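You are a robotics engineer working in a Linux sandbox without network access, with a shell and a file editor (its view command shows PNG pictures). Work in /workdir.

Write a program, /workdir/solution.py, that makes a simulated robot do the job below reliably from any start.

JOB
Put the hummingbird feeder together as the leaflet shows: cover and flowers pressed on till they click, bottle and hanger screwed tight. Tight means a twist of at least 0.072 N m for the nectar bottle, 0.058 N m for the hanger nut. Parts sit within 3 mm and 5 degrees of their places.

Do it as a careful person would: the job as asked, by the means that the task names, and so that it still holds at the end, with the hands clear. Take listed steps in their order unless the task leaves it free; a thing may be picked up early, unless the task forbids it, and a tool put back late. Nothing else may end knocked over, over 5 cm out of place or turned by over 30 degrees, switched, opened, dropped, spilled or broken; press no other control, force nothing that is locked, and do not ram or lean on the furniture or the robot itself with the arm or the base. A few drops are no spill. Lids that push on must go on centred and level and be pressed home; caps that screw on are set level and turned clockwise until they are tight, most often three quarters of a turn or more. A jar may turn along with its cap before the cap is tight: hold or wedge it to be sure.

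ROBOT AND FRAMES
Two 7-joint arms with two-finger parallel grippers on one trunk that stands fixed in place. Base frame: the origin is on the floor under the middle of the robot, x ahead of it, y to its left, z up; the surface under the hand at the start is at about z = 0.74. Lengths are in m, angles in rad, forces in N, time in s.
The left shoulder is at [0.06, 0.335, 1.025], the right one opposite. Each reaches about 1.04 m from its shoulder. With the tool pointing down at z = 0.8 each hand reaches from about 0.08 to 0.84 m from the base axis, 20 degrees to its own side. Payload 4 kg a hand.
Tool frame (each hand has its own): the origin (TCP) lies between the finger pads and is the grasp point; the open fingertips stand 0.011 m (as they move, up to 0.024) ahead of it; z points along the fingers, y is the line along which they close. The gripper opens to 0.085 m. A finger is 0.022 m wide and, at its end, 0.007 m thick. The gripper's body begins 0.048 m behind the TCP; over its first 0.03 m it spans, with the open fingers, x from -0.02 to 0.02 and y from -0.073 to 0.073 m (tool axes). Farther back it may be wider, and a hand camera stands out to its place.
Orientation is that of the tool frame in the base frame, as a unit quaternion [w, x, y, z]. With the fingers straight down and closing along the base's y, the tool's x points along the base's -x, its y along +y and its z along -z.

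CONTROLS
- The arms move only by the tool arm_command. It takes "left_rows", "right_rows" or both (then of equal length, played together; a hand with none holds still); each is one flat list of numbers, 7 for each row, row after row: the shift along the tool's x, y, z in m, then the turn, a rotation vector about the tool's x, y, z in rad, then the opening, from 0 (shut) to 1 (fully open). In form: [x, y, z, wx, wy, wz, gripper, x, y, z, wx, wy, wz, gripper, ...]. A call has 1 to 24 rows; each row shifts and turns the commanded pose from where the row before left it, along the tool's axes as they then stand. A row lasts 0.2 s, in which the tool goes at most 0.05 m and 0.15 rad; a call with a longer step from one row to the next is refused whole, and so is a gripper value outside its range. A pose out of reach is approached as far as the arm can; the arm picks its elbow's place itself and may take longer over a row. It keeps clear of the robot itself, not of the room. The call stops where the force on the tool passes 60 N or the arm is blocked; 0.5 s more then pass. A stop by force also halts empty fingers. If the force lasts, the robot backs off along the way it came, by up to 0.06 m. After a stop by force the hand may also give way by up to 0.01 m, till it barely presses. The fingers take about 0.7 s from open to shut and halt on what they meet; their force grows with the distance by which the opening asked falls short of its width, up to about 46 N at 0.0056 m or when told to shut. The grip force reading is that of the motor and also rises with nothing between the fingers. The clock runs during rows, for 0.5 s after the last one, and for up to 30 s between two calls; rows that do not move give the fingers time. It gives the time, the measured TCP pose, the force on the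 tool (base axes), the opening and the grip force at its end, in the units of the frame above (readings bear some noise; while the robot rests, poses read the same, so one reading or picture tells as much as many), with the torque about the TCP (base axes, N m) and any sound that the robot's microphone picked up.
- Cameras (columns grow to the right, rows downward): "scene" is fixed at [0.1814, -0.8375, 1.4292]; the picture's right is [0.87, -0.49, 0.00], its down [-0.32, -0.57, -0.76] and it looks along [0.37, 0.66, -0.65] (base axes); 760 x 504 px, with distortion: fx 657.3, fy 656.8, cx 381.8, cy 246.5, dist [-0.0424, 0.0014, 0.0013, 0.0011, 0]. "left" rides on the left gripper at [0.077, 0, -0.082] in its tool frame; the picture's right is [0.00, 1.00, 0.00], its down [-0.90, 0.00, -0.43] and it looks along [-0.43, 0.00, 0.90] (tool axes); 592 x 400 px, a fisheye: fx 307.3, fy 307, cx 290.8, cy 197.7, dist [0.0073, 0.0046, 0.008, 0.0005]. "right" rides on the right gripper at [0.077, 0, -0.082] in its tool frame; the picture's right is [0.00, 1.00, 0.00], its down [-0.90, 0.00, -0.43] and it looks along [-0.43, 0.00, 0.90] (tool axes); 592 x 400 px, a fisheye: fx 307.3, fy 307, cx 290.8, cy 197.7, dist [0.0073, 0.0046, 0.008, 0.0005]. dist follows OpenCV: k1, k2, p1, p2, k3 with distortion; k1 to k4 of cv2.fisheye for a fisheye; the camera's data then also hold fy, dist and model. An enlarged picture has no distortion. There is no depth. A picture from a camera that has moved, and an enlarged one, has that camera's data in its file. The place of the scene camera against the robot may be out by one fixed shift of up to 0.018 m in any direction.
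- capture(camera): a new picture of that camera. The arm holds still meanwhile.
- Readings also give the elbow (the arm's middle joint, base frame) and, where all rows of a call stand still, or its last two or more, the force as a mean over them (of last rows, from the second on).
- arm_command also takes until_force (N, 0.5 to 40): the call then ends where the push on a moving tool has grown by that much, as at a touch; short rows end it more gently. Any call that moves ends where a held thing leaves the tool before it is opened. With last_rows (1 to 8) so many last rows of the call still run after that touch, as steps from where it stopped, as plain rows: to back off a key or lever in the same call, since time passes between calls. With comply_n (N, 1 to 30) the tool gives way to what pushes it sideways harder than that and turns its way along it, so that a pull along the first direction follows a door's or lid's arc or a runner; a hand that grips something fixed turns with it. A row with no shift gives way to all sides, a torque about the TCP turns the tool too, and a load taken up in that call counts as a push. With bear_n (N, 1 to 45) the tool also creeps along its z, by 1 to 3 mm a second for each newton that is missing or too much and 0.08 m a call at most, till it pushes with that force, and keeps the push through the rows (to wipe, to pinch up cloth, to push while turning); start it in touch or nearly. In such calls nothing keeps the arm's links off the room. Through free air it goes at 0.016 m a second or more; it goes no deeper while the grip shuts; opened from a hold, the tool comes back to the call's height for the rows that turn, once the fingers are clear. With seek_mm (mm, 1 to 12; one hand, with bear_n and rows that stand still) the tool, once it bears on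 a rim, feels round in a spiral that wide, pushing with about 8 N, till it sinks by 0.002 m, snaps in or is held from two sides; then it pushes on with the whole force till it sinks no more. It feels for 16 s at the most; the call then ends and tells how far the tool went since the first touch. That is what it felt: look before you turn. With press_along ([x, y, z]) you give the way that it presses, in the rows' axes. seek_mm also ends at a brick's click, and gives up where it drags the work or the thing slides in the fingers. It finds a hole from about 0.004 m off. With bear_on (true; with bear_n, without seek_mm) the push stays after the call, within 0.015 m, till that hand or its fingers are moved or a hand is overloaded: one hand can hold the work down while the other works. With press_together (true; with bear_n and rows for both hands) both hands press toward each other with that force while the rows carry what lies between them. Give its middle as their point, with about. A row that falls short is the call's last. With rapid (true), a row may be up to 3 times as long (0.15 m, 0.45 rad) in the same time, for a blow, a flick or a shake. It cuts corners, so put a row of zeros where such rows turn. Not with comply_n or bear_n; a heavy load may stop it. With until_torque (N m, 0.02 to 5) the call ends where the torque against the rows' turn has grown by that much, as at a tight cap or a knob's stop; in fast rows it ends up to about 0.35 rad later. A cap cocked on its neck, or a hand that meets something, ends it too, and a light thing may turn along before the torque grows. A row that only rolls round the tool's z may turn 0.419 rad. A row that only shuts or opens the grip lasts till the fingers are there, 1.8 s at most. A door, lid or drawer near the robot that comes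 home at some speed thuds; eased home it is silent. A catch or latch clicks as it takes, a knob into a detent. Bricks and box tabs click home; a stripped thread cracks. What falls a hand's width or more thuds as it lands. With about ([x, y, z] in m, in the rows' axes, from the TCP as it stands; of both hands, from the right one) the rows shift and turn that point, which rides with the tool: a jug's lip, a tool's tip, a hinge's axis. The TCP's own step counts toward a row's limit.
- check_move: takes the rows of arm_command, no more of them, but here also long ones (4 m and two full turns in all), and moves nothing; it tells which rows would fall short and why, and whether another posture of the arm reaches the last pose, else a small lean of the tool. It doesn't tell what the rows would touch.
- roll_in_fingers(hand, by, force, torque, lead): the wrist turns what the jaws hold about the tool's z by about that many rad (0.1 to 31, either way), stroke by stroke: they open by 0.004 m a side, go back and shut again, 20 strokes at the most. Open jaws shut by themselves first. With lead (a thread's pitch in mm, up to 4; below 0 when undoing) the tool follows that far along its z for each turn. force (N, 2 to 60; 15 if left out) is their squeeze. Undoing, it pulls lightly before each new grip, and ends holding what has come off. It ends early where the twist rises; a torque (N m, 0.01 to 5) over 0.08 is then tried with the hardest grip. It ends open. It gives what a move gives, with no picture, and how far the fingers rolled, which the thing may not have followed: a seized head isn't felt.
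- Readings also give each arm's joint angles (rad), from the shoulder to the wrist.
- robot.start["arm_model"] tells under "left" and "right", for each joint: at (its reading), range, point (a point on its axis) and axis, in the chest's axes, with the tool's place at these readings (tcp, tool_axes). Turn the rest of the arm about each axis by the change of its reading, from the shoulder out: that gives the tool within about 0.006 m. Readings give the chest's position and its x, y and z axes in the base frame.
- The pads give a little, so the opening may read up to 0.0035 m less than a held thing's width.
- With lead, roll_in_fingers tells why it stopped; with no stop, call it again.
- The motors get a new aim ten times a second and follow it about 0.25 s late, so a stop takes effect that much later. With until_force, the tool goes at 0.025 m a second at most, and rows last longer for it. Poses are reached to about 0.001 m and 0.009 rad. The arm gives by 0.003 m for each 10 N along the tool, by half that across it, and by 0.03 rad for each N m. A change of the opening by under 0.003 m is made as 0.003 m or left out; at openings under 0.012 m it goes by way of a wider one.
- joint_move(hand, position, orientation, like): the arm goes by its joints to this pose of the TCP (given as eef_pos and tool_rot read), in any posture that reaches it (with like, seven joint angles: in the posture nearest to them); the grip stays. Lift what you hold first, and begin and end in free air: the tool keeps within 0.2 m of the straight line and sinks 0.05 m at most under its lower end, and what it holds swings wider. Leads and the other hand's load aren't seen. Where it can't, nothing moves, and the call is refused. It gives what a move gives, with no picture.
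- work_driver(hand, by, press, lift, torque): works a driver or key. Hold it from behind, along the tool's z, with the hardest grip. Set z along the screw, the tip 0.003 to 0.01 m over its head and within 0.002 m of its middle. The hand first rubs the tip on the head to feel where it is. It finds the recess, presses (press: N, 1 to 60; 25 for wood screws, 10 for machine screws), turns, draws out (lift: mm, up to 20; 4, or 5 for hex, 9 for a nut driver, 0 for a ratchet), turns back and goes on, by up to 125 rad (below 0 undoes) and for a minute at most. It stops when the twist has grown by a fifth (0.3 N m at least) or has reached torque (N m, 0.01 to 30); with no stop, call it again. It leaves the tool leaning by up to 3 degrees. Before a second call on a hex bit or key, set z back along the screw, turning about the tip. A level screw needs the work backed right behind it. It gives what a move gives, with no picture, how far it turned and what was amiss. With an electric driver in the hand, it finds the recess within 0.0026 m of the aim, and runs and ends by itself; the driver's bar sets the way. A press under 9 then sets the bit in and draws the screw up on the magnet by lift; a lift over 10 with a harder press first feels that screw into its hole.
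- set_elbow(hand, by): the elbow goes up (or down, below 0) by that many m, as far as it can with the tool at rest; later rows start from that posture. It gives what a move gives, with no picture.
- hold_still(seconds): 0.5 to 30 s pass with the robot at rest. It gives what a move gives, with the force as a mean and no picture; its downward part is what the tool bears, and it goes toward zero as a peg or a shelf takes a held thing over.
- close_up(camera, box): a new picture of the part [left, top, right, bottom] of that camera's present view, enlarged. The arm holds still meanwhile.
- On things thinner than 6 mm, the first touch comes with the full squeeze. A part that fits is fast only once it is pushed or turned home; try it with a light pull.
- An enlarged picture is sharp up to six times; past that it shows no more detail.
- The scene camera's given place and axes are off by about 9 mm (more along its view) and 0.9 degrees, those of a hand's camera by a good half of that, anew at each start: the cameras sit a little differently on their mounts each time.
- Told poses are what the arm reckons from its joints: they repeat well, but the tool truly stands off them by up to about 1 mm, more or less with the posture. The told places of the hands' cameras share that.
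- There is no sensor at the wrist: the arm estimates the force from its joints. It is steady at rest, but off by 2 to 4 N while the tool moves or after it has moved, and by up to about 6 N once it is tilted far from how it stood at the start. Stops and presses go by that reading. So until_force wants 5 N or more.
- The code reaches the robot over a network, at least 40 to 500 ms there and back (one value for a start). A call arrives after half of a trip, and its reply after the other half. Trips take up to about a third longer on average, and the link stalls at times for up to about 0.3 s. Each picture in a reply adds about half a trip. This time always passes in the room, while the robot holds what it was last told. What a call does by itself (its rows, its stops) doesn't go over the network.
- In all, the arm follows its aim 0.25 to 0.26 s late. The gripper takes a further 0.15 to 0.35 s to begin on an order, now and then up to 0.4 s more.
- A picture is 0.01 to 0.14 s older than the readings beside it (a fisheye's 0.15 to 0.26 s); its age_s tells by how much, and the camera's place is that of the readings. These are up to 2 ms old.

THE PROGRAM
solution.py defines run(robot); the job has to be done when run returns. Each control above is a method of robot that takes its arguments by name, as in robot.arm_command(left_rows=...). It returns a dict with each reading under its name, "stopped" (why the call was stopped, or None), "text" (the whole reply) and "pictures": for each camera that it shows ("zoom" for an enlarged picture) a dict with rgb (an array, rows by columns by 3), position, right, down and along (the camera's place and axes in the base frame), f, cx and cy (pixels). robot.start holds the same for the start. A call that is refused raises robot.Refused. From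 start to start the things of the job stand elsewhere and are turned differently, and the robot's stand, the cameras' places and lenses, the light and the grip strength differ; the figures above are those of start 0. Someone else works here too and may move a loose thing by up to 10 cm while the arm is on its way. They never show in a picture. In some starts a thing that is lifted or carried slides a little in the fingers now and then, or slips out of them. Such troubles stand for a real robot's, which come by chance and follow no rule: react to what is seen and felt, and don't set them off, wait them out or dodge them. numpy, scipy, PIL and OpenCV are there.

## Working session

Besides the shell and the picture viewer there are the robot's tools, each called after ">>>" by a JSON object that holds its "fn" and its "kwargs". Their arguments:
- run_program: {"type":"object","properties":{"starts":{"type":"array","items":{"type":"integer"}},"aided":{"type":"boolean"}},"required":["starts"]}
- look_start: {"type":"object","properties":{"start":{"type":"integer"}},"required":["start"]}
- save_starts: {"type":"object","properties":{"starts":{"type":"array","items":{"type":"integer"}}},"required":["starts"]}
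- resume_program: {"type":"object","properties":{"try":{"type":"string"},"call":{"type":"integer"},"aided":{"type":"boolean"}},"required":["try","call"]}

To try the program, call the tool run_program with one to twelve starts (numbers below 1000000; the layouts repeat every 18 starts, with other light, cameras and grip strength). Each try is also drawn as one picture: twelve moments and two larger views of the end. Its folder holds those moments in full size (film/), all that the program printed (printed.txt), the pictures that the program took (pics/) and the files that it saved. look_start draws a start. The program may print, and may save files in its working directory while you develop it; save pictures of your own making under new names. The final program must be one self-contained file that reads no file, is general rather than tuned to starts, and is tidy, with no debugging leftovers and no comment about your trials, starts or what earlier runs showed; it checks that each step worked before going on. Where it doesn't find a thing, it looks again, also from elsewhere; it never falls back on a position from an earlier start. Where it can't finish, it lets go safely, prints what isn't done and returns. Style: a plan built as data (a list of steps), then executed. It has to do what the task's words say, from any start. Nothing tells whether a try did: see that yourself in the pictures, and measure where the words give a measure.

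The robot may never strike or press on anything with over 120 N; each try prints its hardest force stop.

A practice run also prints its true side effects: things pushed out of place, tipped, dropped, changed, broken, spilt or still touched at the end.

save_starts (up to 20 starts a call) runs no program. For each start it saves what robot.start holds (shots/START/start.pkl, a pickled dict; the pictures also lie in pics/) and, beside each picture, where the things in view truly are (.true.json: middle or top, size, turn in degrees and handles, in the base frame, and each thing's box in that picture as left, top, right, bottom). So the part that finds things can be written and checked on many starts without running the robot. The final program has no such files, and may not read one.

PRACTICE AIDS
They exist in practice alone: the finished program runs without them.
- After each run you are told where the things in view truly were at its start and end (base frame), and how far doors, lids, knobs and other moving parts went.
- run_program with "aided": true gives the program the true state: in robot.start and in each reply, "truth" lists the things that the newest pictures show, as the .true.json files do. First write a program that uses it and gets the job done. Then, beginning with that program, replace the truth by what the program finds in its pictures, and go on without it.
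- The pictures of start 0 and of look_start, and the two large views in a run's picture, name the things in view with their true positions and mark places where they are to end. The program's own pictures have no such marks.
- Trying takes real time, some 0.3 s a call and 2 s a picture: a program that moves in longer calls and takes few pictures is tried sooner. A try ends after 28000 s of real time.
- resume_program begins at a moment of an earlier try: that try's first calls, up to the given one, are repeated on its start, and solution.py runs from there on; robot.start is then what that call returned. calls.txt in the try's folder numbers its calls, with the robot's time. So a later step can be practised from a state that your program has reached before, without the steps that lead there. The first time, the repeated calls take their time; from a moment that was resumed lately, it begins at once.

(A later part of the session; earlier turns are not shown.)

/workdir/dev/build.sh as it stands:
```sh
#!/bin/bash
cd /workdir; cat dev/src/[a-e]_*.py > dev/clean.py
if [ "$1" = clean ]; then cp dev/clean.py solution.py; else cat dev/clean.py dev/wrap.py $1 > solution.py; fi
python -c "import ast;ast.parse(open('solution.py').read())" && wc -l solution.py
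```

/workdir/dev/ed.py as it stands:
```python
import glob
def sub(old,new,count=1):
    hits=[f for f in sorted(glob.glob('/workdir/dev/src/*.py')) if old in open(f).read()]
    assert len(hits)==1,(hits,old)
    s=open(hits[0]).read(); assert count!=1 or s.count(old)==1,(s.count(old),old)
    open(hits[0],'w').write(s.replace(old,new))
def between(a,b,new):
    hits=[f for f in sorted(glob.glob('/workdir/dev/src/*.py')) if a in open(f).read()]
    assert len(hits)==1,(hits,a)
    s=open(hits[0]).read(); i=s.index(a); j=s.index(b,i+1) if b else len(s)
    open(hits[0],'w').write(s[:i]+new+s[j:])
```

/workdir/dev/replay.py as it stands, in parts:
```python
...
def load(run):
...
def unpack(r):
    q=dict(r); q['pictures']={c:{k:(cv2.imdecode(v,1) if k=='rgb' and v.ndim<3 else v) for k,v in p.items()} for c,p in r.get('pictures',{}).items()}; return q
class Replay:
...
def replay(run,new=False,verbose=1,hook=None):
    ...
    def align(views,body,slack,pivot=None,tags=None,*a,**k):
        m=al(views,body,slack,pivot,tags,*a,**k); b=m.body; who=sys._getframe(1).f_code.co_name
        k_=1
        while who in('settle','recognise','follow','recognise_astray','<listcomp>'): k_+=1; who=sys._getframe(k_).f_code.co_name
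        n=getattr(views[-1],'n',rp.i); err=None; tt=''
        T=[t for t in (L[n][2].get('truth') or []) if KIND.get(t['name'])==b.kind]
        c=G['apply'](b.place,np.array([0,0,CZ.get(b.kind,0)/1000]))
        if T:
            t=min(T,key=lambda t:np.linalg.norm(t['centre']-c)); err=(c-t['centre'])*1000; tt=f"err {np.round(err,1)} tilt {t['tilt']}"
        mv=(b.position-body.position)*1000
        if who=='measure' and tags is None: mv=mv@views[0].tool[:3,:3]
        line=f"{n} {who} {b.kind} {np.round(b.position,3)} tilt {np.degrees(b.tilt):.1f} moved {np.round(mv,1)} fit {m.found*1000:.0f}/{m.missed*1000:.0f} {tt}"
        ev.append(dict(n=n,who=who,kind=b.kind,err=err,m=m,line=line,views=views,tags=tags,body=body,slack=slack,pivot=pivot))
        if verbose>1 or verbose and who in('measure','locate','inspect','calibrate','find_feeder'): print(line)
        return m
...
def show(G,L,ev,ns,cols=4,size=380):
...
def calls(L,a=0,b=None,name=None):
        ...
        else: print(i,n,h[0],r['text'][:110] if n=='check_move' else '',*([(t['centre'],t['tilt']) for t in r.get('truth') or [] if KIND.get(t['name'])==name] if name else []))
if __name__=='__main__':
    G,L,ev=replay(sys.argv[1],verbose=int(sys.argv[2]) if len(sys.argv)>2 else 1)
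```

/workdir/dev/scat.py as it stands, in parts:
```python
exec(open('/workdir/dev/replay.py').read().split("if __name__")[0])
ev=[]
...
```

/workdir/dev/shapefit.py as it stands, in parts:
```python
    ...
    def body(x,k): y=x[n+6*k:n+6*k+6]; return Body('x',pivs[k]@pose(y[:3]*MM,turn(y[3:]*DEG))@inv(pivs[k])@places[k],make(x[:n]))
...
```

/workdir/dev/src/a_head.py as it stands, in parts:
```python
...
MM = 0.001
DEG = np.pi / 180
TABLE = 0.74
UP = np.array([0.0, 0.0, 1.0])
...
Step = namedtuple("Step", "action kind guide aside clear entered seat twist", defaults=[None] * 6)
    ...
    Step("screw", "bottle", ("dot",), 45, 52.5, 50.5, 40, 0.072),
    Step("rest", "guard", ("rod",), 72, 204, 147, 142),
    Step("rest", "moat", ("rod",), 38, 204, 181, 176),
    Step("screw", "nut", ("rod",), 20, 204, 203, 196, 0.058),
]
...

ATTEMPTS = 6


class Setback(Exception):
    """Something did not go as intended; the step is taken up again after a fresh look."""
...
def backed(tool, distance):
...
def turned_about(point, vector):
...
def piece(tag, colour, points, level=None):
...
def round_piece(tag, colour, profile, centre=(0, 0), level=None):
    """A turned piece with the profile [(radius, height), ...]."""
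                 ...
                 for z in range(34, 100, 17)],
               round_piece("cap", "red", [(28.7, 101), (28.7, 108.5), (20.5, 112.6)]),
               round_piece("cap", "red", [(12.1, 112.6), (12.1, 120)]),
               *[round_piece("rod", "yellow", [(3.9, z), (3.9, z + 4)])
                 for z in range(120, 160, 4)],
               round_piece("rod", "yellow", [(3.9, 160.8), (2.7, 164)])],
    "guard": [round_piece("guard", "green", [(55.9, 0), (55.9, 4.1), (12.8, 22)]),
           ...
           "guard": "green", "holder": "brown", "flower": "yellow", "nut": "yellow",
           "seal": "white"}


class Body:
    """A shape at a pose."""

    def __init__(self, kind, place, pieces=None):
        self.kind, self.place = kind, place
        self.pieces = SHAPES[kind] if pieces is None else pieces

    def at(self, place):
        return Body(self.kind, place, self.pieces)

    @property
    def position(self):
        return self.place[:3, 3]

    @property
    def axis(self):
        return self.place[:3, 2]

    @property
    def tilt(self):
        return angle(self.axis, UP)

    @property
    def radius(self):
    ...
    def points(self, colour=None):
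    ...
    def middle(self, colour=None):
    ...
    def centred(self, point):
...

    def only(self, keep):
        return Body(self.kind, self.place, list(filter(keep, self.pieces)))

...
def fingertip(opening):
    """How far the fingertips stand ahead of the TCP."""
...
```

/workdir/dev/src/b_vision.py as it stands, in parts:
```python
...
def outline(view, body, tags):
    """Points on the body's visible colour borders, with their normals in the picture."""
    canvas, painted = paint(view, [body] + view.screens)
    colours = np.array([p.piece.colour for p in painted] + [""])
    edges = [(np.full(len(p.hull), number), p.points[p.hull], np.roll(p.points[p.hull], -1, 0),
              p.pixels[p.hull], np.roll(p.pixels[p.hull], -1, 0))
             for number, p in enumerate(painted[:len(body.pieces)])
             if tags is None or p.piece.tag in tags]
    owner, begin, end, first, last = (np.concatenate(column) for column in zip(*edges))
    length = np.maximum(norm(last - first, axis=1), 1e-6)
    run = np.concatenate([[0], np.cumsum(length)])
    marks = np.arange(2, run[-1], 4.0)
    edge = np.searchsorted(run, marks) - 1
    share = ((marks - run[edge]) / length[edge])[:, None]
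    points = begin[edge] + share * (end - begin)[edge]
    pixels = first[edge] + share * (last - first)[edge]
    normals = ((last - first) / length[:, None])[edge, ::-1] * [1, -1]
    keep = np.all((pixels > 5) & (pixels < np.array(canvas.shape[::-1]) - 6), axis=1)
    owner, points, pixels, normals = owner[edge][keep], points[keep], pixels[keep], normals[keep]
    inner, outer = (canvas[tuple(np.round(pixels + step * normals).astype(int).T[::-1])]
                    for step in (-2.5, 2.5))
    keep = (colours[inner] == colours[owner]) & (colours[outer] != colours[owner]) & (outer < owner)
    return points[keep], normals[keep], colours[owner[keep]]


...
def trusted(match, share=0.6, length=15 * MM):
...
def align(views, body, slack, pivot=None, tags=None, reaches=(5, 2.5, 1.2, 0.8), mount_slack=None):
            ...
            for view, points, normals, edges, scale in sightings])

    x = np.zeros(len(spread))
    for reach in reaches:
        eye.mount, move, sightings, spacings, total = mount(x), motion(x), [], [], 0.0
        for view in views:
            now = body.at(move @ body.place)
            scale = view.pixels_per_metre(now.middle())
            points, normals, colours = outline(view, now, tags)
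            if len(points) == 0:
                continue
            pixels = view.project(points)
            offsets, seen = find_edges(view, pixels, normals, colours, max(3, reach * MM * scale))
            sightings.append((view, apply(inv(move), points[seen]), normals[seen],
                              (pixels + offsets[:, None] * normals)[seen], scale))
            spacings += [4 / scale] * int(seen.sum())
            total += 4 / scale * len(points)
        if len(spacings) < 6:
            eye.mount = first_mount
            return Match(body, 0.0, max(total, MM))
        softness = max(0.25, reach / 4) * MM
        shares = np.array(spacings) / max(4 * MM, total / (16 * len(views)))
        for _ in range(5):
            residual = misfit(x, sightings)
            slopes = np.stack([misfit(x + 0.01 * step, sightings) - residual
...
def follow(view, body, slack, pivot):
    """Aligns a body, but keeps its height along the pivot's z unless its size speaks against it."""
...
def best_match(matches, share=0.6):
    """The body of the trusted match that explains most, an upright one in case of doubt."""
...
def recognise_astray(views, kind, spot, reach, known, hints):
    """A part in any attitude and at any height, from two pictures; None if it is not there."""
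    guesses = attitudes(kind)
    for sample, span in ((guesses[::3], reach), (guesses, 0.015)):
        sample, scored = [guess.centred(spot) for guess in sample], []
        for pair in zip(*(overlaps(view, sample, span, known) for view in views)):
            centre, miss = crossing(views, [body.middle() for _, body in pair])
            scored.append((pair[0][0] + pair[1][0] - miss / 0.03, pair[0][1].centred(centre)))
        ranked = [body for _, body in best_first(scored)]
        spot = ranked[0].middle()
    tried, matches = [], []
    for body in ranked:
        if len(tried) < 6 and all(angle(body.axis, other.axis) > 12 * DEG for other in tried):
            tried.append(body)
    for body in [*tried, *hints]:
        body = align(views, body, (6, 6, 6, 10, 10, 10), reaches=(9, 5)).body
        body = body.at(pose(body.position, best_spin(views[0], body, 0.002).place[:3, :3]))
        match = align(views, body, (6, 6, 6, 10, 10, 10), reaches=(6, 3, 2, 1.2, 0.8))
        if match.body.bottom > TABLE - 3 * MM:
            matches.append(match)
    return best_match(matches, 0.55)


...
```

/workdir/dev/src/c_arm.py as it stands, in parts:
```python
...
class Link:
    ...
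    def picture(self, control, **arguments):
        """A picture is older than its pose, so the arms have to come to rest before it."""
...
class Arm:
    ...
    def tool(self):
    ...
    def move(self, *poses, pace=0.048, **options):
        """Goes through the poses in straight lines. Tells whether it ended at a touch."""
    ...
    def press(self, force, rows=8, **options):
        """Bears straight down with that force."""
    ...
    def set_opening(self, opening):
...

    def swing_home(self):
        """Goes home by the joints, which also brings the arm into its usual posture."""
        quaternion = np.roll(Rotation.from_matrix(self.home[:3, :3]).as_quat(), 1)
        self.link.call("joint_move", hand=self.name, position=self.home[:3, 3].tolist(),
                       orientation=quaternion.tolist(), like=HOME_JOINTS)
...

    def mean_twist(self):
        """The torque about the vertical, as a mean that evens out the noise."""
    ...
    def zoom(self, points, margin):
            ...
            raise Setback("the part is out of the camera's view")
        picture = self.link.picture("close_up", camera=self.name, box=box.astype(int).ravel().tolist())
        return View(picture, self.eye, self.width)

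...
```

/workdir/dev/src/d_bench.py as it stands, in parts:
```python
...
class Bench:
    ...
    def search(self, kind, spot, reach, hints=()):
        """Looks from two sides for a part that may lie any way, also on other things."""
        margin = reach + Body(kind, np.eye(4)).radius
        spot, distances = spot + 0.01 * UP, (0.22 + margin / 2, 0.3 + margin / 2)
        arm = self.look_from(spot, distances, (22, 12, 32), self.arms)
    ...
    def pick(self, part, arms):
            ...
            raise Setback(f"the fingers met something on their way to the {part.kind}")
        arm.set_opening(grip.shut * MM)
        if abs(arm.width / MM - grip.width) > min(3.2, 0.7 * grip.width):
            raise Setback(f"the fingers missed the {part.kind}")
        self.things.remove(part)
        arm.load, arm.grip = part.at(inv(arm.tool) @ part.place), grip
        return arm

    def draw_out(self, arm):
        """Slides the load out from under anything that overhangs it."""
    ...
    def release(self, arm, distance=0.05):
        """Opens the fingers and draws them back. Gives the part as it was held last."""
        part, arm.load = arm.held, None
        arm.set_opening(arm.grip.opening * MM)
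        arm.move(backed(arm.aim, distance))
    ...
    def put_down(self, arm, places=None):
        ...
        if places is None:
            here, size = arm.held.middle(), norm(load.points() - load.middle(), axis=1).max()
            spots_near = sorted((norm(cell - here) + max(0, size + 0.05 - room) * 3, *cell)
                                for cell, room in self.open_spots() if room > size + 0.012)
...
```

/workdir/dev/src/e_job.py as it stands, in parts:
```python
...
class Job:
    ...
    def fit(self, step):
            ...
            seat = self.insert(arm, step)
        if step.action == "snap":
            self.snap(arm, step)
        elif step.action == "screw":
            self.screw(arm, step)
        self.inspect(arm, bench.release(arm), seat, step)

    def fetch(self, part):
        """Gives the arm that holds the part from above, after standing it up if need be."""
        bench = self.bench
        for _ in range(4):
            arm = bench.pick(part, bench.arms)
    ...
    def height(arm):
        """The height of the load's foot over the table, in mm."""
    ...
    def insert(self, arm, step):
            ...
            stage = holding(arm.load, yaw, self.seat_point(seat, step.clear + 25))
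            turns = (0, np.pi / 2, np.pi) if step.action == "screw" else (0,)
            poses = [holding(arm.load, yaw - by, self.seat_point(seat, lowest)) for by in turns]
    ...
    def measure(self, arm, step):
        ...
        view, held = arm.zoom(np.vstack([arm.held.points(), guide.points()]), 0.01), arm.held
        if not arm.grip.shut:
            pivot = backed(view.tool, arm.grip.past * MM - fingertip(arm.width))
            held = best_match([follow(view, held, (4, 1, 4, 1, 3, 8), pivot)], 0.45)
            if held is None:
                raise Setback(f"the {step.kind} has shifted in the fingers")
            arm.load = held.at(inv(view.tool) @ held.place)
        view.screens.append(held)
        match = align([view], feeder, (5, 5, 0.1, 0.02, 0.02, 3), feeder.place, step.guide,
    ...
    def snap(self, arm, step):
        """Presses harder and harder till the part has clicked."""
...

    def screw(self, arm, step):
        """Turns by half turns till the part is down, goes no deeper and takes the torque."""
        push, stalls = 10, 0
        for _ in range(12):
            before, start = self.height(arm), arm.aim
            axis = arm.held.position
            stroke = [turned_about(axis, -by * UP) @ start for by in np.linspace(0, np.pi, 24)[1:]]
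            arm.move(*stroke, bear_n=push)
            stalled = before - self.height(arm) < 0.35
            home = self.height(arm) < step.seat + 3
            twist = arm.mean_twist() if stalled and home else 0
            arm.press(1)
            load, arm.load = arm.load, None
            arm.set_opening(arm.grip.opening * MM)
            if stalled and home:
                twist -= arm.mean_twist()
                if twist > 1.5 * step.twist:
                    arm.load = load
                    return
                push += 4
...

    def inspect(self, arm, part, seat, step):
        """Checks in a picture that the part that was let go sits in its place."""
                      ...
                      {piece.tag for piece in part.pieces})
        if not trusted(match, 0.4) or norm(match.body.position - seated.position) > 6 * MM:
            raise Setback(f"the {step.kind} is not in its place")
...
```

View /tmp/m.png

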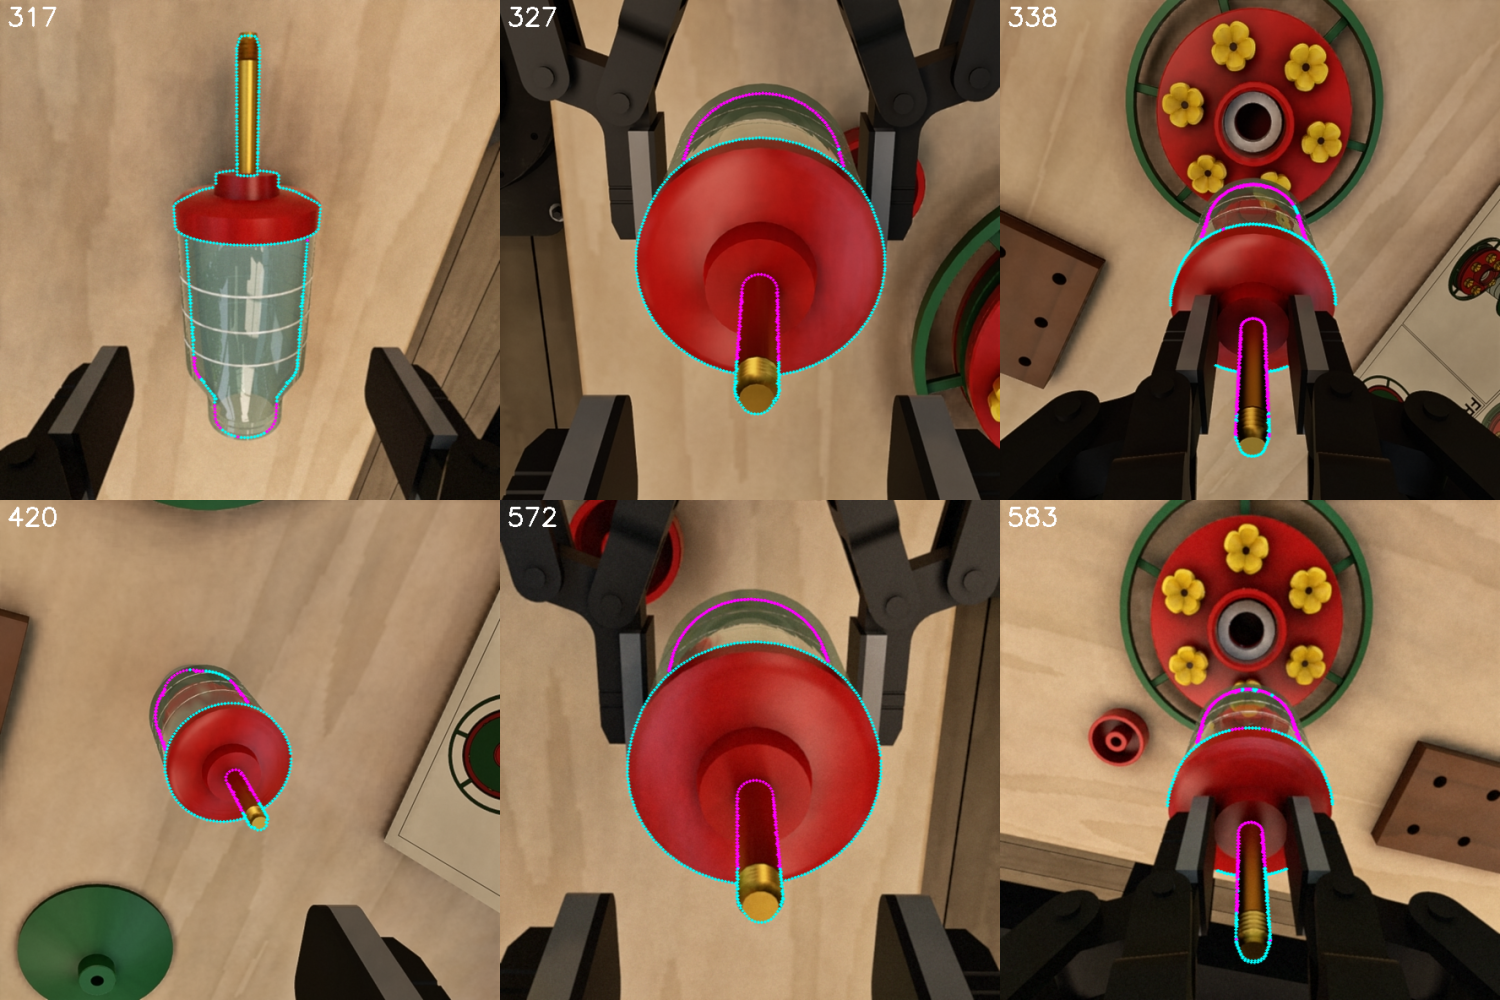

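```bash
cd /workdir; cat > /tmp/e.py <<'E'
exec(open('/workdir/dev/ed.py').read())
sub('''               round_piece("cap", "red", [(28.7, 101), (28.7, 108.5), (20.5, 112.6)]),
               round_piece("cap", "red", [(12.1, 112.6), (12.1, 120)]),
               *[round_piece("rod", "yellow", [(3.9, z), (3.9, z + 4)])
                 for z in range(120, 160, 4)],
               round_piece("rod", "yellow", [(3.9, 160.8), (2.7, 164)])],''',
'''               round_piece("cap", "red", [(28.75, 100.2), (28.75, 109), (19.8, 111.8)]),
               round_piece("cap", "red", [(12, 111.8), (12, 120)]),
               *[round_piece("rod", "yellow", [(3.9, z), (3.9, z + 4.25)])
                 for z in np.arange(120, 154, 4.25)],
               round_piece("tip", "yellow", [(3.9, 154), (3.9, 161), (2.8, 164)])],''')
sub('''    Step("rest", "guard", ("rod",), 72, 204, 147, 142),
    Step("rest", "moat", ("rod",), 38, 204, 181, 176),
    Step("screw", "nut", ("rod",), 20, 204, 203, 196, 0.058),''',
'''    Step("rest", "guard", ("tip",), 72, 204, 147, 142),
    Step("rest", "moat", ("tip",), 38, 204, 181, 176),
    Step("screw", "nut", ("tip",), 20, 204, 203, 196, 0.058),''')
sub('''           "seal": "white"}
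''','''           "seal": "white"}

# Clear or mirroring pieces, whose outline shows from some sides only.
FAINT = ("glass", "rod")
''')
sub('''    """Points on the body's visible colour borders, with their normals in the picture."""''',
'''    """Points on the body's visible colour borders, with normal, colour and whether it is faint."""''')
sub('''    return points[keep], normals[keep], colours[owner[keep]]
''','''    faint = np.array([p.piece.tag in FAINT for p in painted])
    return points[keep], normals[keep], colours[owner[keep]], faint[owner[keep]]
''')
sub('''            points, normals, colours = outline(view, now, tags)''','''            points, normals, colours, faint = outline(view, now, tags)''')
sub('''            total += 4 / scale * len(points)''','''            total += 4 / scale * np.sum(seen | ~faint)''')
# seal measured like the others
sub('''        if not arm.grip.shut:
            pivot = backed(view.tool, arm.grip.past * MM - fingertip(arm.width))
            held = best_match([follow(view, held, (4, 1, 4, 1, 3, 8), pivot)], 0.45)
            if held is None:
                raise Setback(f"the {step.kind} has shifted in the fingers")
            arm.load = held.at(inv(view.tool) @ held.place)
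''','''        pivot = backed(view.tool, arm.grip.past * MM - fingertip(arm.width))
        held = best_match([follow(view, held, (4, 1, 4, 1, 3, 8), pivot)], 0.45)
        if held is None:
            raise Setback(f"the {step.kind} has shifted in the fingers")
        arm.load = held.at(inv(view.tool) @ held.place)
''')
sub('''if not trusted(match, 0.4) or norm''','''if not trusted(match, 0.3) or norm''')
# astray: nothing below the table
sub('''            scored.append((pair[0][0] + pair[1][0] - miss / 0.03, pair[0][1].centred(centre)))
''','''            body = pair[0][1].centred(centre)
            sunk = max(0, TABLE - body.bottom - 0.01)
            scored.append((pair[0][0] + pair[1][0] - (miss + sunk) / 0.03, body))
''')
sub('''        margin = reach + Body(kind, np.eye(4)).radius
        spot, distances = spot + 0.01 * UP, (0.22 + margin / 2, 0.3 + margin / 2)''',
'''        margin = reach + Body(kind, np.eye(4)).size
        spot, distances = spot + 0.01 * UP, (0.2 + margin, 0.28 + margin)''')
sub('''    @property
    def bottom(self):''','''    @property
    def size(self):
        return norm(self.points() - self.middle(), axis=1).max()

    @property
    def bottom(self):''')
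sub('''            here, size = arm.held.middle(), norm(load.points() - load.middle(), axis=1).max()
''','''            here, size = arm.held.middle(), load.size
''')
between('''        if step.action == "snap":
            self.snap(arm, step)''','''    def fetch(self, part):''','''        try:
            if step.action == "snap":
                self.snap(arm, step)
            elif step.action == "screw":
                self.screw(arm, step)
        finally:
            part = bench.release(arm) if arm.load else None
        self.inspect(arm, part, seat, step)

''')
between('''    def screw(self, arm, step):''','''    def inspect(self''','''    def screw(self, arm, step):
        """Turns by half turns till the part is down, goes no deeper and takes the torque."""
        push, stalls = 10, 0
        while stalls < 4:
            before, axis = self.height(arm), arm.held.position
            arm.roll(axis, -STROKE, bear_n=push)
            stalled = before - self.height(arm) < 0.35
            home = stalled and self.height(arm) < step.seat + 3
            twist = arm.mean_twist() if home else 0
            arm.press(1)
            arm.set_opening(arm.grip.opening * MM)
            if home and twist - arm.mean_twist() > 1.5 * step.twist:
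                return
            push, stalls = push + 4 * home, stalls + stalled
            arm.roll(axis, STROKE)
            arm.close(arm.grip, step.kind)
        raise Setback(f"the {step.kind} does not screw down")

''')
sub('''    def swing_home(self):''','''    def close(self, grip, kind):
        self.set_opening(grip.shut * MM)
        if abs(self.width / MM - grip.width) > min(3.2, 0.7 * grip.width):
            raise Setback(f"the fingers missed the {kind}")

    def roll(self, point, by, **options):
        """Turns the hand about the vertical through a point."""
        self.move(*[turned_about(point, share * by * UP) @ self.aim
                    for share in np.linspace(0, 1, 24)[1:]], **options)

    def swing_home(self):''')
sub('''        arm.set_opening(grip.shut * MM)
        if abs(arm.width / MM - grip.width) > min(3.2, 0.7 * grip.width):
            raise Setback(f"the fingers missed the {part.kind}")
''','''        arm.close(grip, part.kind)
''')
sub('''ATTEMPTS = 6
''','''STROKE = 180 * DEG
ATTEMPTS = 6
''')
sub('''            turns = (0, np.pi / 2, np.pi) if step''','''            turns = (0, STROKE / 2, STROKE) if step''')
E
python /tmp/e.py; sed -i 's/try: pts,n,c=G\[.outline.\](view,body,tags)/try: pts,n,c=G["outline"](view,body,tags)[:3]/' dev/replay.py; cat /tmp/two.py /tmp/three.py; dev/build.sh /tmp/two.py
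cat > /tmp/a.py <<'E'
exec(open('/workdir/dev/replay.py').read().split("if __name__")[0])
G,L,ev=replay('025_start2',new=True,verbose=0)
for e in ev:
    if e['kind'] in('bottle','seal') or (e['who']=='measure' and e['n']>300): print(e['line'])
E
python /tmp/a.py | tail -30
```

```text
ATTEMPTS=2
ATTEMPTS=3
1650 solution.py
>>> [310] seal: the right arm fell short
diverged at 311: arm_command vs hold_still
33 examine bottle [0.903 0.307 0.769] tilt 89.6 moved [1.2 0.5 1.5] fit 58/264 err [464.1 -25.2   0.9] tilt 89
61 examine bottle [0.373 0.35  0.765] tilt 89.5 moved [ 5.6 -2.2 -2.7] fit 351/43 err [-5.7  2.9 -3.1] tilt 89
74 examine seal [ 0.338 -0.023  0.735] tilt 0.0 moved [-0.7 -3.2 -5.5] fit 229/2 err [-7.6  1.8 -5.5] tilt 0
61 take_stock bottle [0.377 0.347 0.768] tilt 89.5 moved [ 5.4 -1.6 -0. ] fit 357/44 err [-1.4 -0.1 -0.4] tilt 89
74 take_stock seal [ 0.344 -0.025  0.74 ] tilt 0.0 moved [-0.2 -0.  -0. ] fit 224/0 err [-2.1 -0.  -0. ] tilt 0
298 locate seal [ 0.346 -0.024  0.74 ] tilt 0.0 moved [-0.5  0.3 -0.1] fit 175/10 err [ 0.3  0.9 -0.1] tilt 0
306 measure seal [ 0.521 -0.022  0.816] tilt 0.1 moved [-1.5  1.   1.9] fit 65/67 err [ 0.4 -2.3 -2.2] tilt 0
306 measure basin [ 0.537 -0.006  0.74 ] tilt 0.0 moved [0.5 0.5 0. ] fit 73/1 err [ 0.8 -0.2  0.3] tilt 0
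```

```bash
cd /workdir; cat > /tmp/a.py <<'E'
exec(open('/workdir/dev/replay.py').read().split("if __name__")[0])
G,L,ev=replay('025_start2',new=True,verbose=0)
show(G,L,ev,[298,306,314],3,592)
calls(L,297,316,'seal')
E
python /tmp/a.py | tail -30
```

```text
>>> [310] seal: the right arm fell short
diverged at 311: arm_command vs hold_stillTraceback (most recent call last):
  File "/tmp/a.py", line 3, in <module>
    show(G,L,ev,[298,306,314],3,592)
    ~~~~^^^^^^^^^^^^^^^^^^^^^^^^^^^^
  File "<string>", line 73, in show
IndexError: list index out of range
```

View /tmp/m.png

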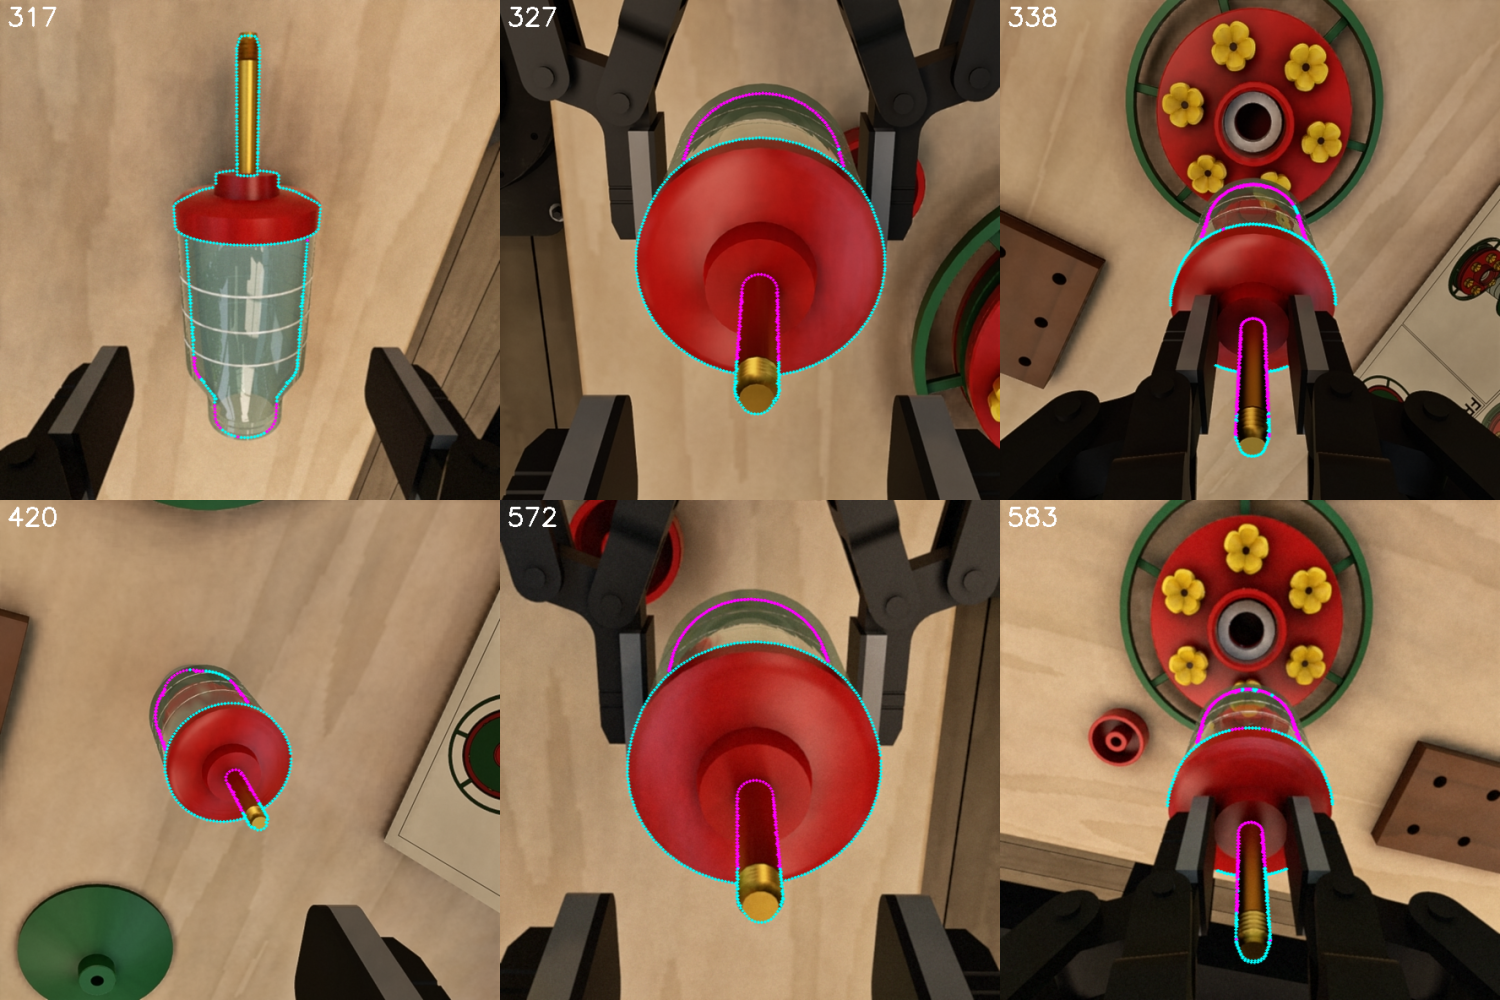

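```bash
cd /workdir; cat > /tmp/a.py <<'E'
exec(open('/workdir/dev/replay.py').read().split("if __name__")[0])
G,L,ev=replay('025_start2',new=True,verbose=0)
calls(L,297,316,'seal')
ns=[i for i in range(297,316) if isinstance(L[i][2],dict) and L[i][2].get('pictures') and L[i][0]=='close_up']
show(G,L,ev,ns,3,450)
E
python /tmp/a.py | tail -30
```

```text
>>> [310] seal: the right arm fell short
diverged at 311: arm_command vs hold_still
298 close_up r  ([0.346, -0.025, 0.744], 0)
300  r 2  346.5 -24.5 823.7 F 1 -1 0 w 47.6  
301  r 2 until_f=10 346.1 -24.0 764.4 F 1 -2 0 w 47.6  
302  r 1  346.1 -23.7 764.9 F 2 -1 2 w 29.6  
304  r 7  521.5 -20.1 842.6 F 1 -1 -1 w 29.6  
306 close_up r  ([0.521, -0.02, 0.822], 0)
307  r 4  536.3 -5.7 822.6 F 0 1 0 w 29.6  
308  r 7 until_f=6 536.1 -5.9 816.9 F 0 0 0 w 29.6 touch 
309  r 1  536.1 -6.0 816.8 F 1 1 -1 w 48.5  
310  r 2  535.9 -6.0 866.6 F 1 1 0 w 48.5  
312 close_up r  ([0.536, -0.006, 0.776], 0)
314  r 14  379.7 -460.3 1060.9 F 1 0 -1 w 48.5  
315  l 9  386.4 281.1 837.4 F 4 -1 -1 w 74.0  
```

View /tmp/m.png

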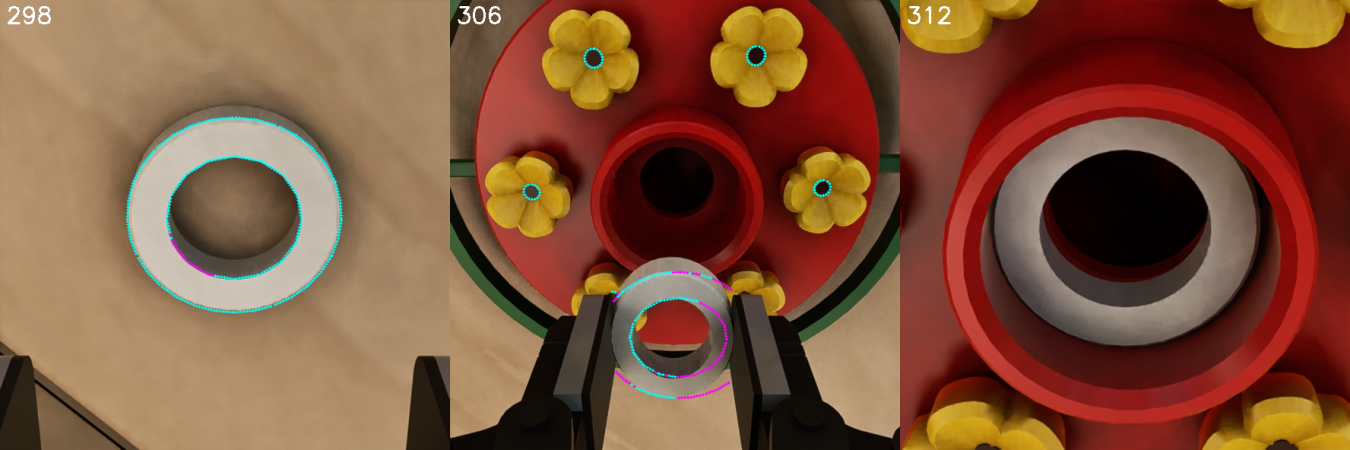

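```bash
cd /workdir; cat > /tmp/a.py <<'E'
exec(open('/workdir/dev/replay.py').read().split("if __name__")[0])
G,L,ev=replay('025_start2',new=True,verbose=0)
e=[e for e in ev if e['n']==306 and e['kind']=='seal'][0]
v=e['views'][0]; v.screens=v.screens[:1]; b=e['body']
R=v.tool[:3,:3].T@b.place[:3,:3]
for sx in (1,1.04,1.08,1.12):
  for sy in (0.76,0.8,0.84,0.88):
    M=R.T@np.diag([sx,sy,1])@R
    q=G['Body']('seal',b.place,[p._replace(points=p.points@M.T) for p in b.pieces])
    m=G['align']([v],q,(4,1,0.1,1,3,0.1),e['pivot'],reaches=(9,5,2.5,1.2,0.8))
    print(sx,sy,round(m.found*1000),round(m.missed*1000),np.round(m.body.position*1000,1))
E
python /tmp/a.py | tail -16
```

```text
1 0.76 90 38 [521.4 -19.9 817.8]
1 0.8 92 38 [521.5 -20.1 817.8]
1 0.84 88 38 [521.6 -20.3 817.8]
1 0.88 78 48 [521.8 -20.5 817.8]
1.04 0.76 92 38 [521.6 -19.8 817.8]
1.04 0.8 90 38 [521.7 -19.9 817.8]
1.04 0.84 89 37 [521.7 -20.2 817.8]
1.04 0.88 78 49 [522.  -20.5 817.8]
1.08 0.76 95 36 [521.7 -19.8 817.8]
1.08 0.8 93 37 [521.8 -19.9 817.8]
1.08 0.84 89 38 [521.9 -20.1 817.8]
1.08 0.88 80 50 [522.1 -20.4 817.8]
1.12 0.76 94 38 [521.8 -19.7 817.9]
1.12 0.8 89 38 [521.9 -19.7 817.9]
1.12 0.84 89 38 [522.  -20.  817.9]
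1.12 0.88 78 51 [522.3 -20.4 817.9]
```

```bash
cd /workdir; cat > /tmp/e.py <<'E'
exec(open('/workdir/dev/ed.py').read())
sub('''    def only(self, keep):''','''    def squashed(self, share):
        """This body, given in a tool's frame, pressed together by the fingers."""
        squash = self.place[:3, :3].T @ np.diag([1, share, 1]) @ self.place[:3, :3]
        return Body(self.kind, self.place,
                    [part._replace(points=part.points @ squash) for part in self.pieces])

    def only(self, keep):''')
sub('''        arm.load, arm.grip = part.at(inv(arm.tool) @ part.place), grip
''','''        arm.load, arm.grip = part.at(inv(arm.tool) @ part.place), grip
        if grip.shut:
            arm.load = arm.load.squashed(grip.shut * MM / (2 * part.radius))
''')
sub('''        part, arm.load = arm.held, None
''','''        part, arm.load = Body(arm.load.kind, arm.held.place), None
''')
E
python /tmp/e.py; dev/build.sh /tmp/two.py; ls runs/025_start2; sed -n '1,6p;300,304p' runs/025_start2/calls.txt | cut -c1-200; wc -l runs/025_start2/calls.txt
```

```text
1658 solution.py
calls.txt
film
film.png
log.pkl
pics
printed.txt
solution.py
1 2.9 s joint_move
2 5.4 s joint_move
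3 8.9 s arm_command
4 10.2 s hold_still
5 10.2 s capture
6 10.4 s close_up
300 314.4 s arm_command
301 317.3 s arm_command
302 318.5 s arm_command
303 318.7 s check_move
304 321.4 s arm_command
590 runs/025_start2/calls.txt
```

>>> {"fn": "run_program", "kwargs": {"starts": [2], "aided": true}}

```text
start 2: the program ran to its end; ended at 1127 s after 943 calls; force stops 0; side effects: none; picture: runs/026_start2/film.png
truly, at the start (base frame, m): feeder basin middle [0.541, -0.005, 0.754], turned -94.0 degrees; perch ring middle [0.579, 0.225, 0.747], turned 174.0 degrees; bottle seal middle [0.346, -0.025, 0.744], turned 4.0 degrees; rain guard middle [0.59, -0.389, 0.757], turned 22.0 degrees; ant moat middle [0.426, 0.071, 0.75], turned 155.0 degrees; basin cover middle [0.609, -0.181, 0.756], turned -101.0 degrees; feeder flower middle [0.407, -0.078, 0.751], turned -64.0 degrees; feeder flower middle [0.488, -0.122, 0.751], turned 97.0 degrees; feeder flower middle [0.405, -0.412, 0.751], turned 96.0 degrees; feeder flower middle [0.661, -0.017, 0.751], turned 88.0 degrees; feeder flower middle [0.349, -0.078, 0.751], turned -2.0 degrees; feeder flower middle [0.437, -0.142, 0.751], turned -129.0 degrees; nectar bottle middle [0.39, 0.266, 0.769], turned 98.0 degrees; hanger nut middle [0.713, 0.422, 0.748], turned -159.0 degrees; flower holder middle [0.435, -0.245, 0.749], turned -90.0 degrees; leaflet middle [0.827, -0.033, 0.873], turned -86.0 degrees
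truly, at the end (base frame, m): feeder basin middle [0.529, -0.011, 0.754], turned 139.0 degrees; perch ring middle [0.529, -0.012, 0.753], turned 63.0 degrees; bottle seal middle [0.53, -0.011, 0.776], turned -134.0 degrees; rain guard middle [0.529, -0.011, 0.899], turned -116.0 degrees; ant moat middle [0.529, -0.011, 0.926], turned 0.0 degrees; basin cover middle [0.529, -0.011, 0.777], turned 127.0 degrees; feeder flower middle [0.502, 0.024, 0.772], turned 168.0 degrees; feeder flower middle [0.573, -0.006, 0.772], turned -31.0 degrees; feeder flower middle [0.511, -0.053, 0.772], turned -92.0 degrees; feeder flower middle [0.484, -0.017, 0.772], turned -48.0 degrees; feeder flower middle [0.546, 0.03, 0.772], turned -74.0 degrees; feeder flower middle [0.556, -0.047, 0.772], turned 113.0 degrees; nectar bottle middle [0.529, -0.011, 0.862], turned -21.0 degrees; hanger nut middle [0.529, -0.011, 0.955], turned -30.0 degrees; flower holder middle [0.435, -0.245, 0.749], turned -90.0 degrees
bottle: the bottle is not in its place
guard: no free way within reach
nut: the nut has shifted in the fingers
nut: the nut is not in its place
Not done: nut
calls 943 time 1127.5
```

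View /workdir/runs/026_start2/film.png

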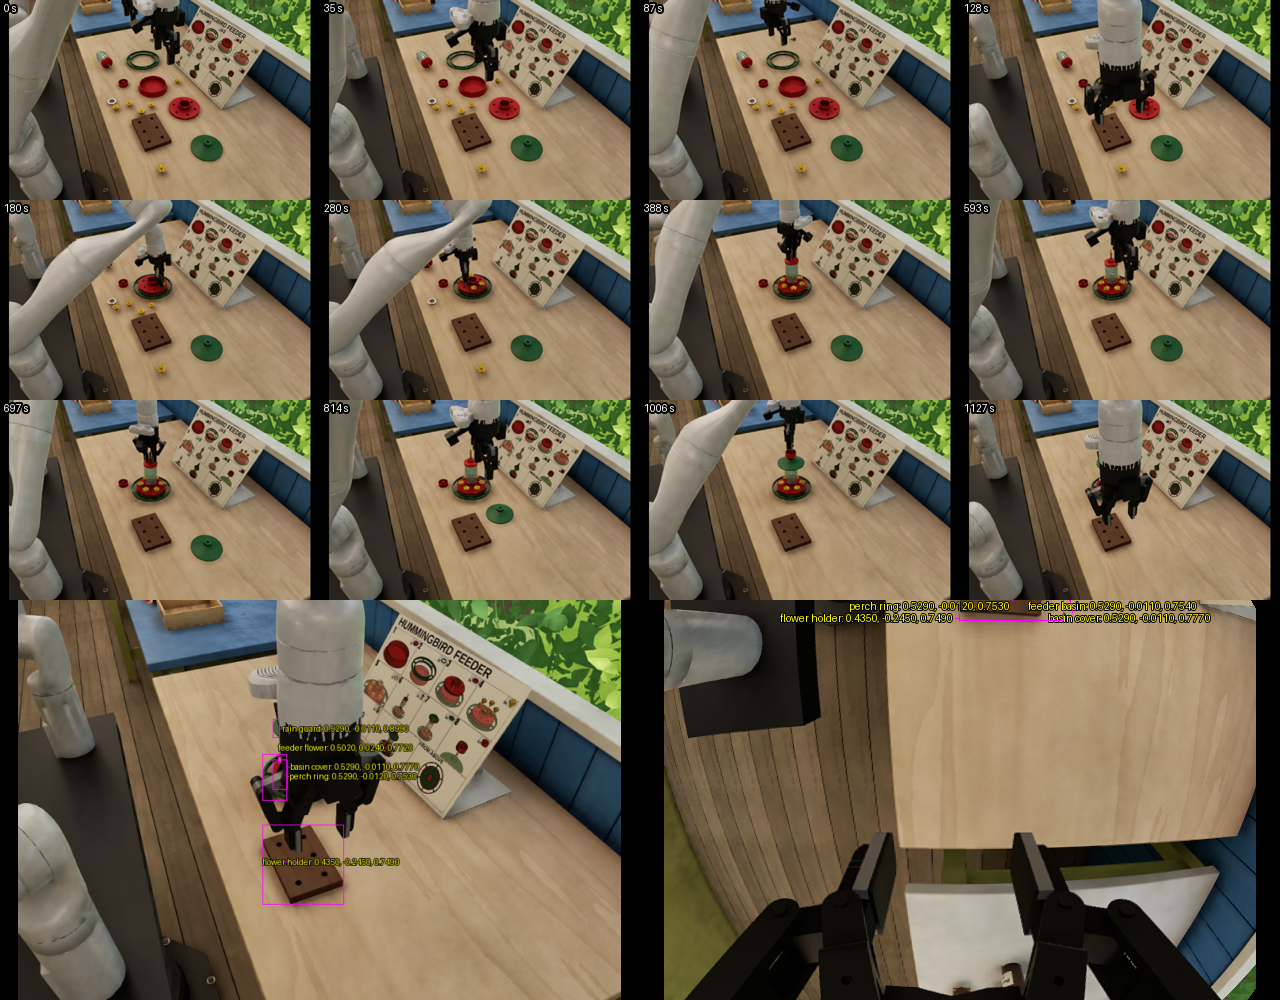

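```bash
cd /workdir; cat > /tmp/a.py <<'E'
exec(open('/workdir/dev/replay.py').read().split("if __name__")[0])
G,L,ev=replay('026_start2',verbose=0)
for e in ev:
    if e['n']>295 and e['who'] in ('measure','locate','inspect','find_feeder'): print(e['line'])
E
python /tmp/a.py | tail -60
```

```text
>>> [442] bottle: the bottle is not in its place
>>> [659] guard: no free way within reach
>>> [806] nut: the nut has shifted in the fingers
>>> [940] nut: the nut is not in its place
log ends
302 inspect flower [0.581 0.005 0.761] tilt 0.0 moved [-0.8  0.7  0. ] fit 96/22 err [ 0.3 -1.1  0.2] tilt 0
306 locate seal [ 0.346 -0.024  0.74 ] tilt 0.0 moved [-0.3  0.  -0.1] fit 182/3 err [ 0.   0.6 -0.1] tilt 0
314 measure seal [ 0.525 -0.022  0.817] tilt 0.6 moved [0.1 0.1 0.4] fit 75/52 err [ 1.  -0.4  0.4] tilt 0
314 measure seal [ 0.525 -0.022  0.818] tilt 0.3 moved [0.4 0.2 0. ] fit 73/51 err [ 1.2 -0.2  0.8] tilt 0
314 measure basin [ 0.539 -0.007  0.74 ] tilt 0.1 moved [-0.2  0.9  0. ] fit 72/-0 err [0.6 0.  0.3] tilt 0
322 inspect seal [ 0.539 -0.007  0.772] tilt 0.0 moved [ 0.3  0.1 -0. ] fit 77/111 err [ 0.9 -0.9 -0. ] tilt 0
327 locate bottle [0.377 0.347 0.767] tilt 89.2 moved [ 5.6  0.4 -0.5] fit 453/42 err [-1.1  0.2 -0.4] tilt 89
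337 locate bottle [0.38  0.101 0.802] tilt 0.5 moved [0.2 1.1 0.1] fit 227/3 err [-0.1  0.3  0.4] tilt 0
337 locate bottle [0.38  0.101 0.802] tilt 0.5 moved [0.2 1.1 0. ] fit 228/2 err [-0.2  0.3  0.3] tilt 0
348 measure bottle [ 0.56  -0.045  0.817] tilt 0.0 moved [0.7 0.6 0.5] fit 166/24 err [0.5 0.9 0. ] tilt 0
348 measure bottle [ 0.561 -0.045  0.817] tilt 0.2 moved [0.5 0.7 0. ] fit 168/25 err [0.4 1.  0.5] tilt 0
348 measure basin [ 0.539 -0.007  0.74 ] tilt 0.1 moved [-0.1 -0.1  0. ] fit 86/-0 err [ 0.5 -0.1  0.3] tilt 0
442 inspect bottle [ 0.536 -0.011  0.78 ] tilt 0.0 moved [-3.  -3.8 -0. ] fit 38/165 err [0.5 1.  0. ] tilt 0
451 find_feeder basin [ 0.535 -0.013  0.74 ] tilt 0.1 moved [-0.9  1.  -0.1] fit 1525/813 err [ 0.4 -1.3  0.3] tilt 0
451 find_feeder basin [ 0.535 -0.013  0.74 ] tilt 0.1 moved [-3.  -6.2 -0.1] fit 1166/1160 err [ 0.5 -1.3  0.3] tilt 0
575 locate bottle [ 0.532 -0.016  0.78 ] tilt 2.7 moved [-2.9 -2.9 -0.1] fit 179/70 err [-0.7 -0.9 -0. ] tilt 0
575 locate bottle [ 0.532 -0.016  0.78 ] tilt 2.8 moved [-2.8 -2.8  0.1] fit 177/73 err [-0.7 -0.8  0.2] tilt 0
615 inspect bottle [ 0.533 -0.011  0.78 ] tilt 0.0 moved [-2.1  2.3  0. ] fit 258/14 err [0.3 0.1 0. ] tilt 0
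629 locate guard [ 0.59  -0.389  0.74 ] tilt 0.0 moved [-0.   0.   0.2] fit 318/0 err [-0.5 -0.3  0.2] tilt 0
682 find_feeder basin [ 0.534 -0.012  0.74 ] tilt 0.1 moved [ 0.6 -0.6 -0.1] fit 1371/455 err [ 0.6 -0.5  0.2] tilt 0
682 find_feeder basin [ 0.534 -0.012  0.74 ] tilt 0.1 moved [-1.8  1.7 -0.1] fit 1488/332 err [ 0.6 -0.6  0.2] tilt 0
743 locate guard [ 0.58  -0.201  0.74 ] tilt 0.0 moved [ 0.8 -0.1 -0. ] fit 311/0 err [-0.2 -0.6 -0. ] tilt 0
751 measure guard [ 0.583 -0.062  0.969] tilt 0.2 moved [ 0.4 -1.1 -0.1] fit 250/6 err [ 0.1 -0.   0.5] tilt 0
751 measure guard [ 0.583 -0.062  0.968] tilt 0.3 moved [ 0.4 -1.1 -0. ] fit 251/6 err [ 0.1 -0.   0.4] tilt 0
751 measure basin [ 0.533 -0.01   0.74 ] tilt 0.1 moved [-0.5  1.3 -0. ] fit 26/16 err [0.1 0.7 0.2] tilt 0
759 inspect guard [ 0.533 -0.011  0.882] tilt 0.0 moved [ 0.1 -0.3  0.1] fit 353/35 err [ 0.2 -0.6  0.1] tilt 0
763 locate moat [0.426 0.072 0.74 ] tilt 0.0 moved [ 0.1 -0.1 -0.2] fit 150/-0 err [ 0.2  0.6 -0.4] tilt 0
771 measure moat [ 0.561 -0.038  0.968] tilt 0.6 moved [-0.8 -0.6  0.2] fit 105/4 err [ 0.4 -0.5 -1.3] tilt 0
771 measure moat [ 0.561 -0.038  0.968] tilt 1.1 moved [-0.6 -0.6  0. ] fit 106/4 err [ 0.3 -0.5 -1.1] tilt 0
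771 measure basin [ 0.534 -0.011  0.74 ] tilt 0.1 moved [ 0.8 -0.8  0. ] fit 32/0 err [ 0.9 -0.1  0.2] tilt 0
777 inspect moat [ 0.533 -0.011  0.916] tilt 0.0 moved [-0.6 -0.1 -0. ] fit 195/23 err [ 0.3 -0.3 -0.2] tilt 0
783 locate nut [0.72  0.404 0.754] tilt 108.7 moved [-0.7 -0.8 -0.1] fit 180/2 err [ 0.1 -0.1 -0.1] tilt 108
794 locate nut [0.38  0.099 0.866] tilt 1.6 moved [-0.5 -1.  -0.8] fit 93/17 err [ 0.1 -0.3  0.2] tilt 1
794 locate nut [0.38  0.099 0.867] tilt 1.8 moved [-0.2 -1.   0. ] fit 94/18 err [ 0.5 -0.3  0.9] tilt 1
806 measure nut [ 0.545 -0.032  0.97 ] tilt 0.6 moved [-2.9 -0.2 -1.5] fit 11/17 err [ 2.8 -2.6  2.9] tilt 1
806 measure nut [ 0.545 -0.032  0.969] tilt 0.8 moved [-3.8 -0.1 -0. ] fit 10/17 err [ 3.3 -3.2  1.4] tilt 1
819 find_feeder basin [ 0.534 -0.012  0.74 ] tilt 0.0 moved [-0.2 -0.4 -0.1] fit 1290/459 err [ 0.7 -0.6  0.1] tilt 0
819 find_feeder basin [ 0.534 -0.012  0.74 ] tilt 0.1 moved [-0.2 -0.7 -0.1] fit 1407/386 err [ 0.8 -0.8  0.1] tilt 0
867 locate nut [ 0.578 -0.17   0.74 ] tilt 0.0 moved [-0.2  0.5 -0. ] fit 107/3 err [ 0.2 -0.3  0.7] tilt 0
875 measure nut [ 0.551 -0.023  0.968] tilt 0.4 moved [-0.6 -0.3  1. ] fit 27/-0 err [ 1.2  0.1 -1.1] tilt 0
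875 measure nut [ 0.551 -0.023  0.969] tilt 0.5 moved [-0.1 -0.3 -0. ] fit 27/0 err [ 0.7  0.4 -0.1] tilt 0
875 measure basin [ 0.534 -0.011  0.74 ] tilt 0.1 moved [ 0.2  0.8 -0. ] fit 41/2 err [0.9 0.  0.1] tilt 0
940 inspect nut [ 0.533 -0.011  0.936] tilt 0.0 moved [-0.7 -0.5  0. ] fit 8/156 err [ 4.3 -0.5  0.7] tilt 0
```

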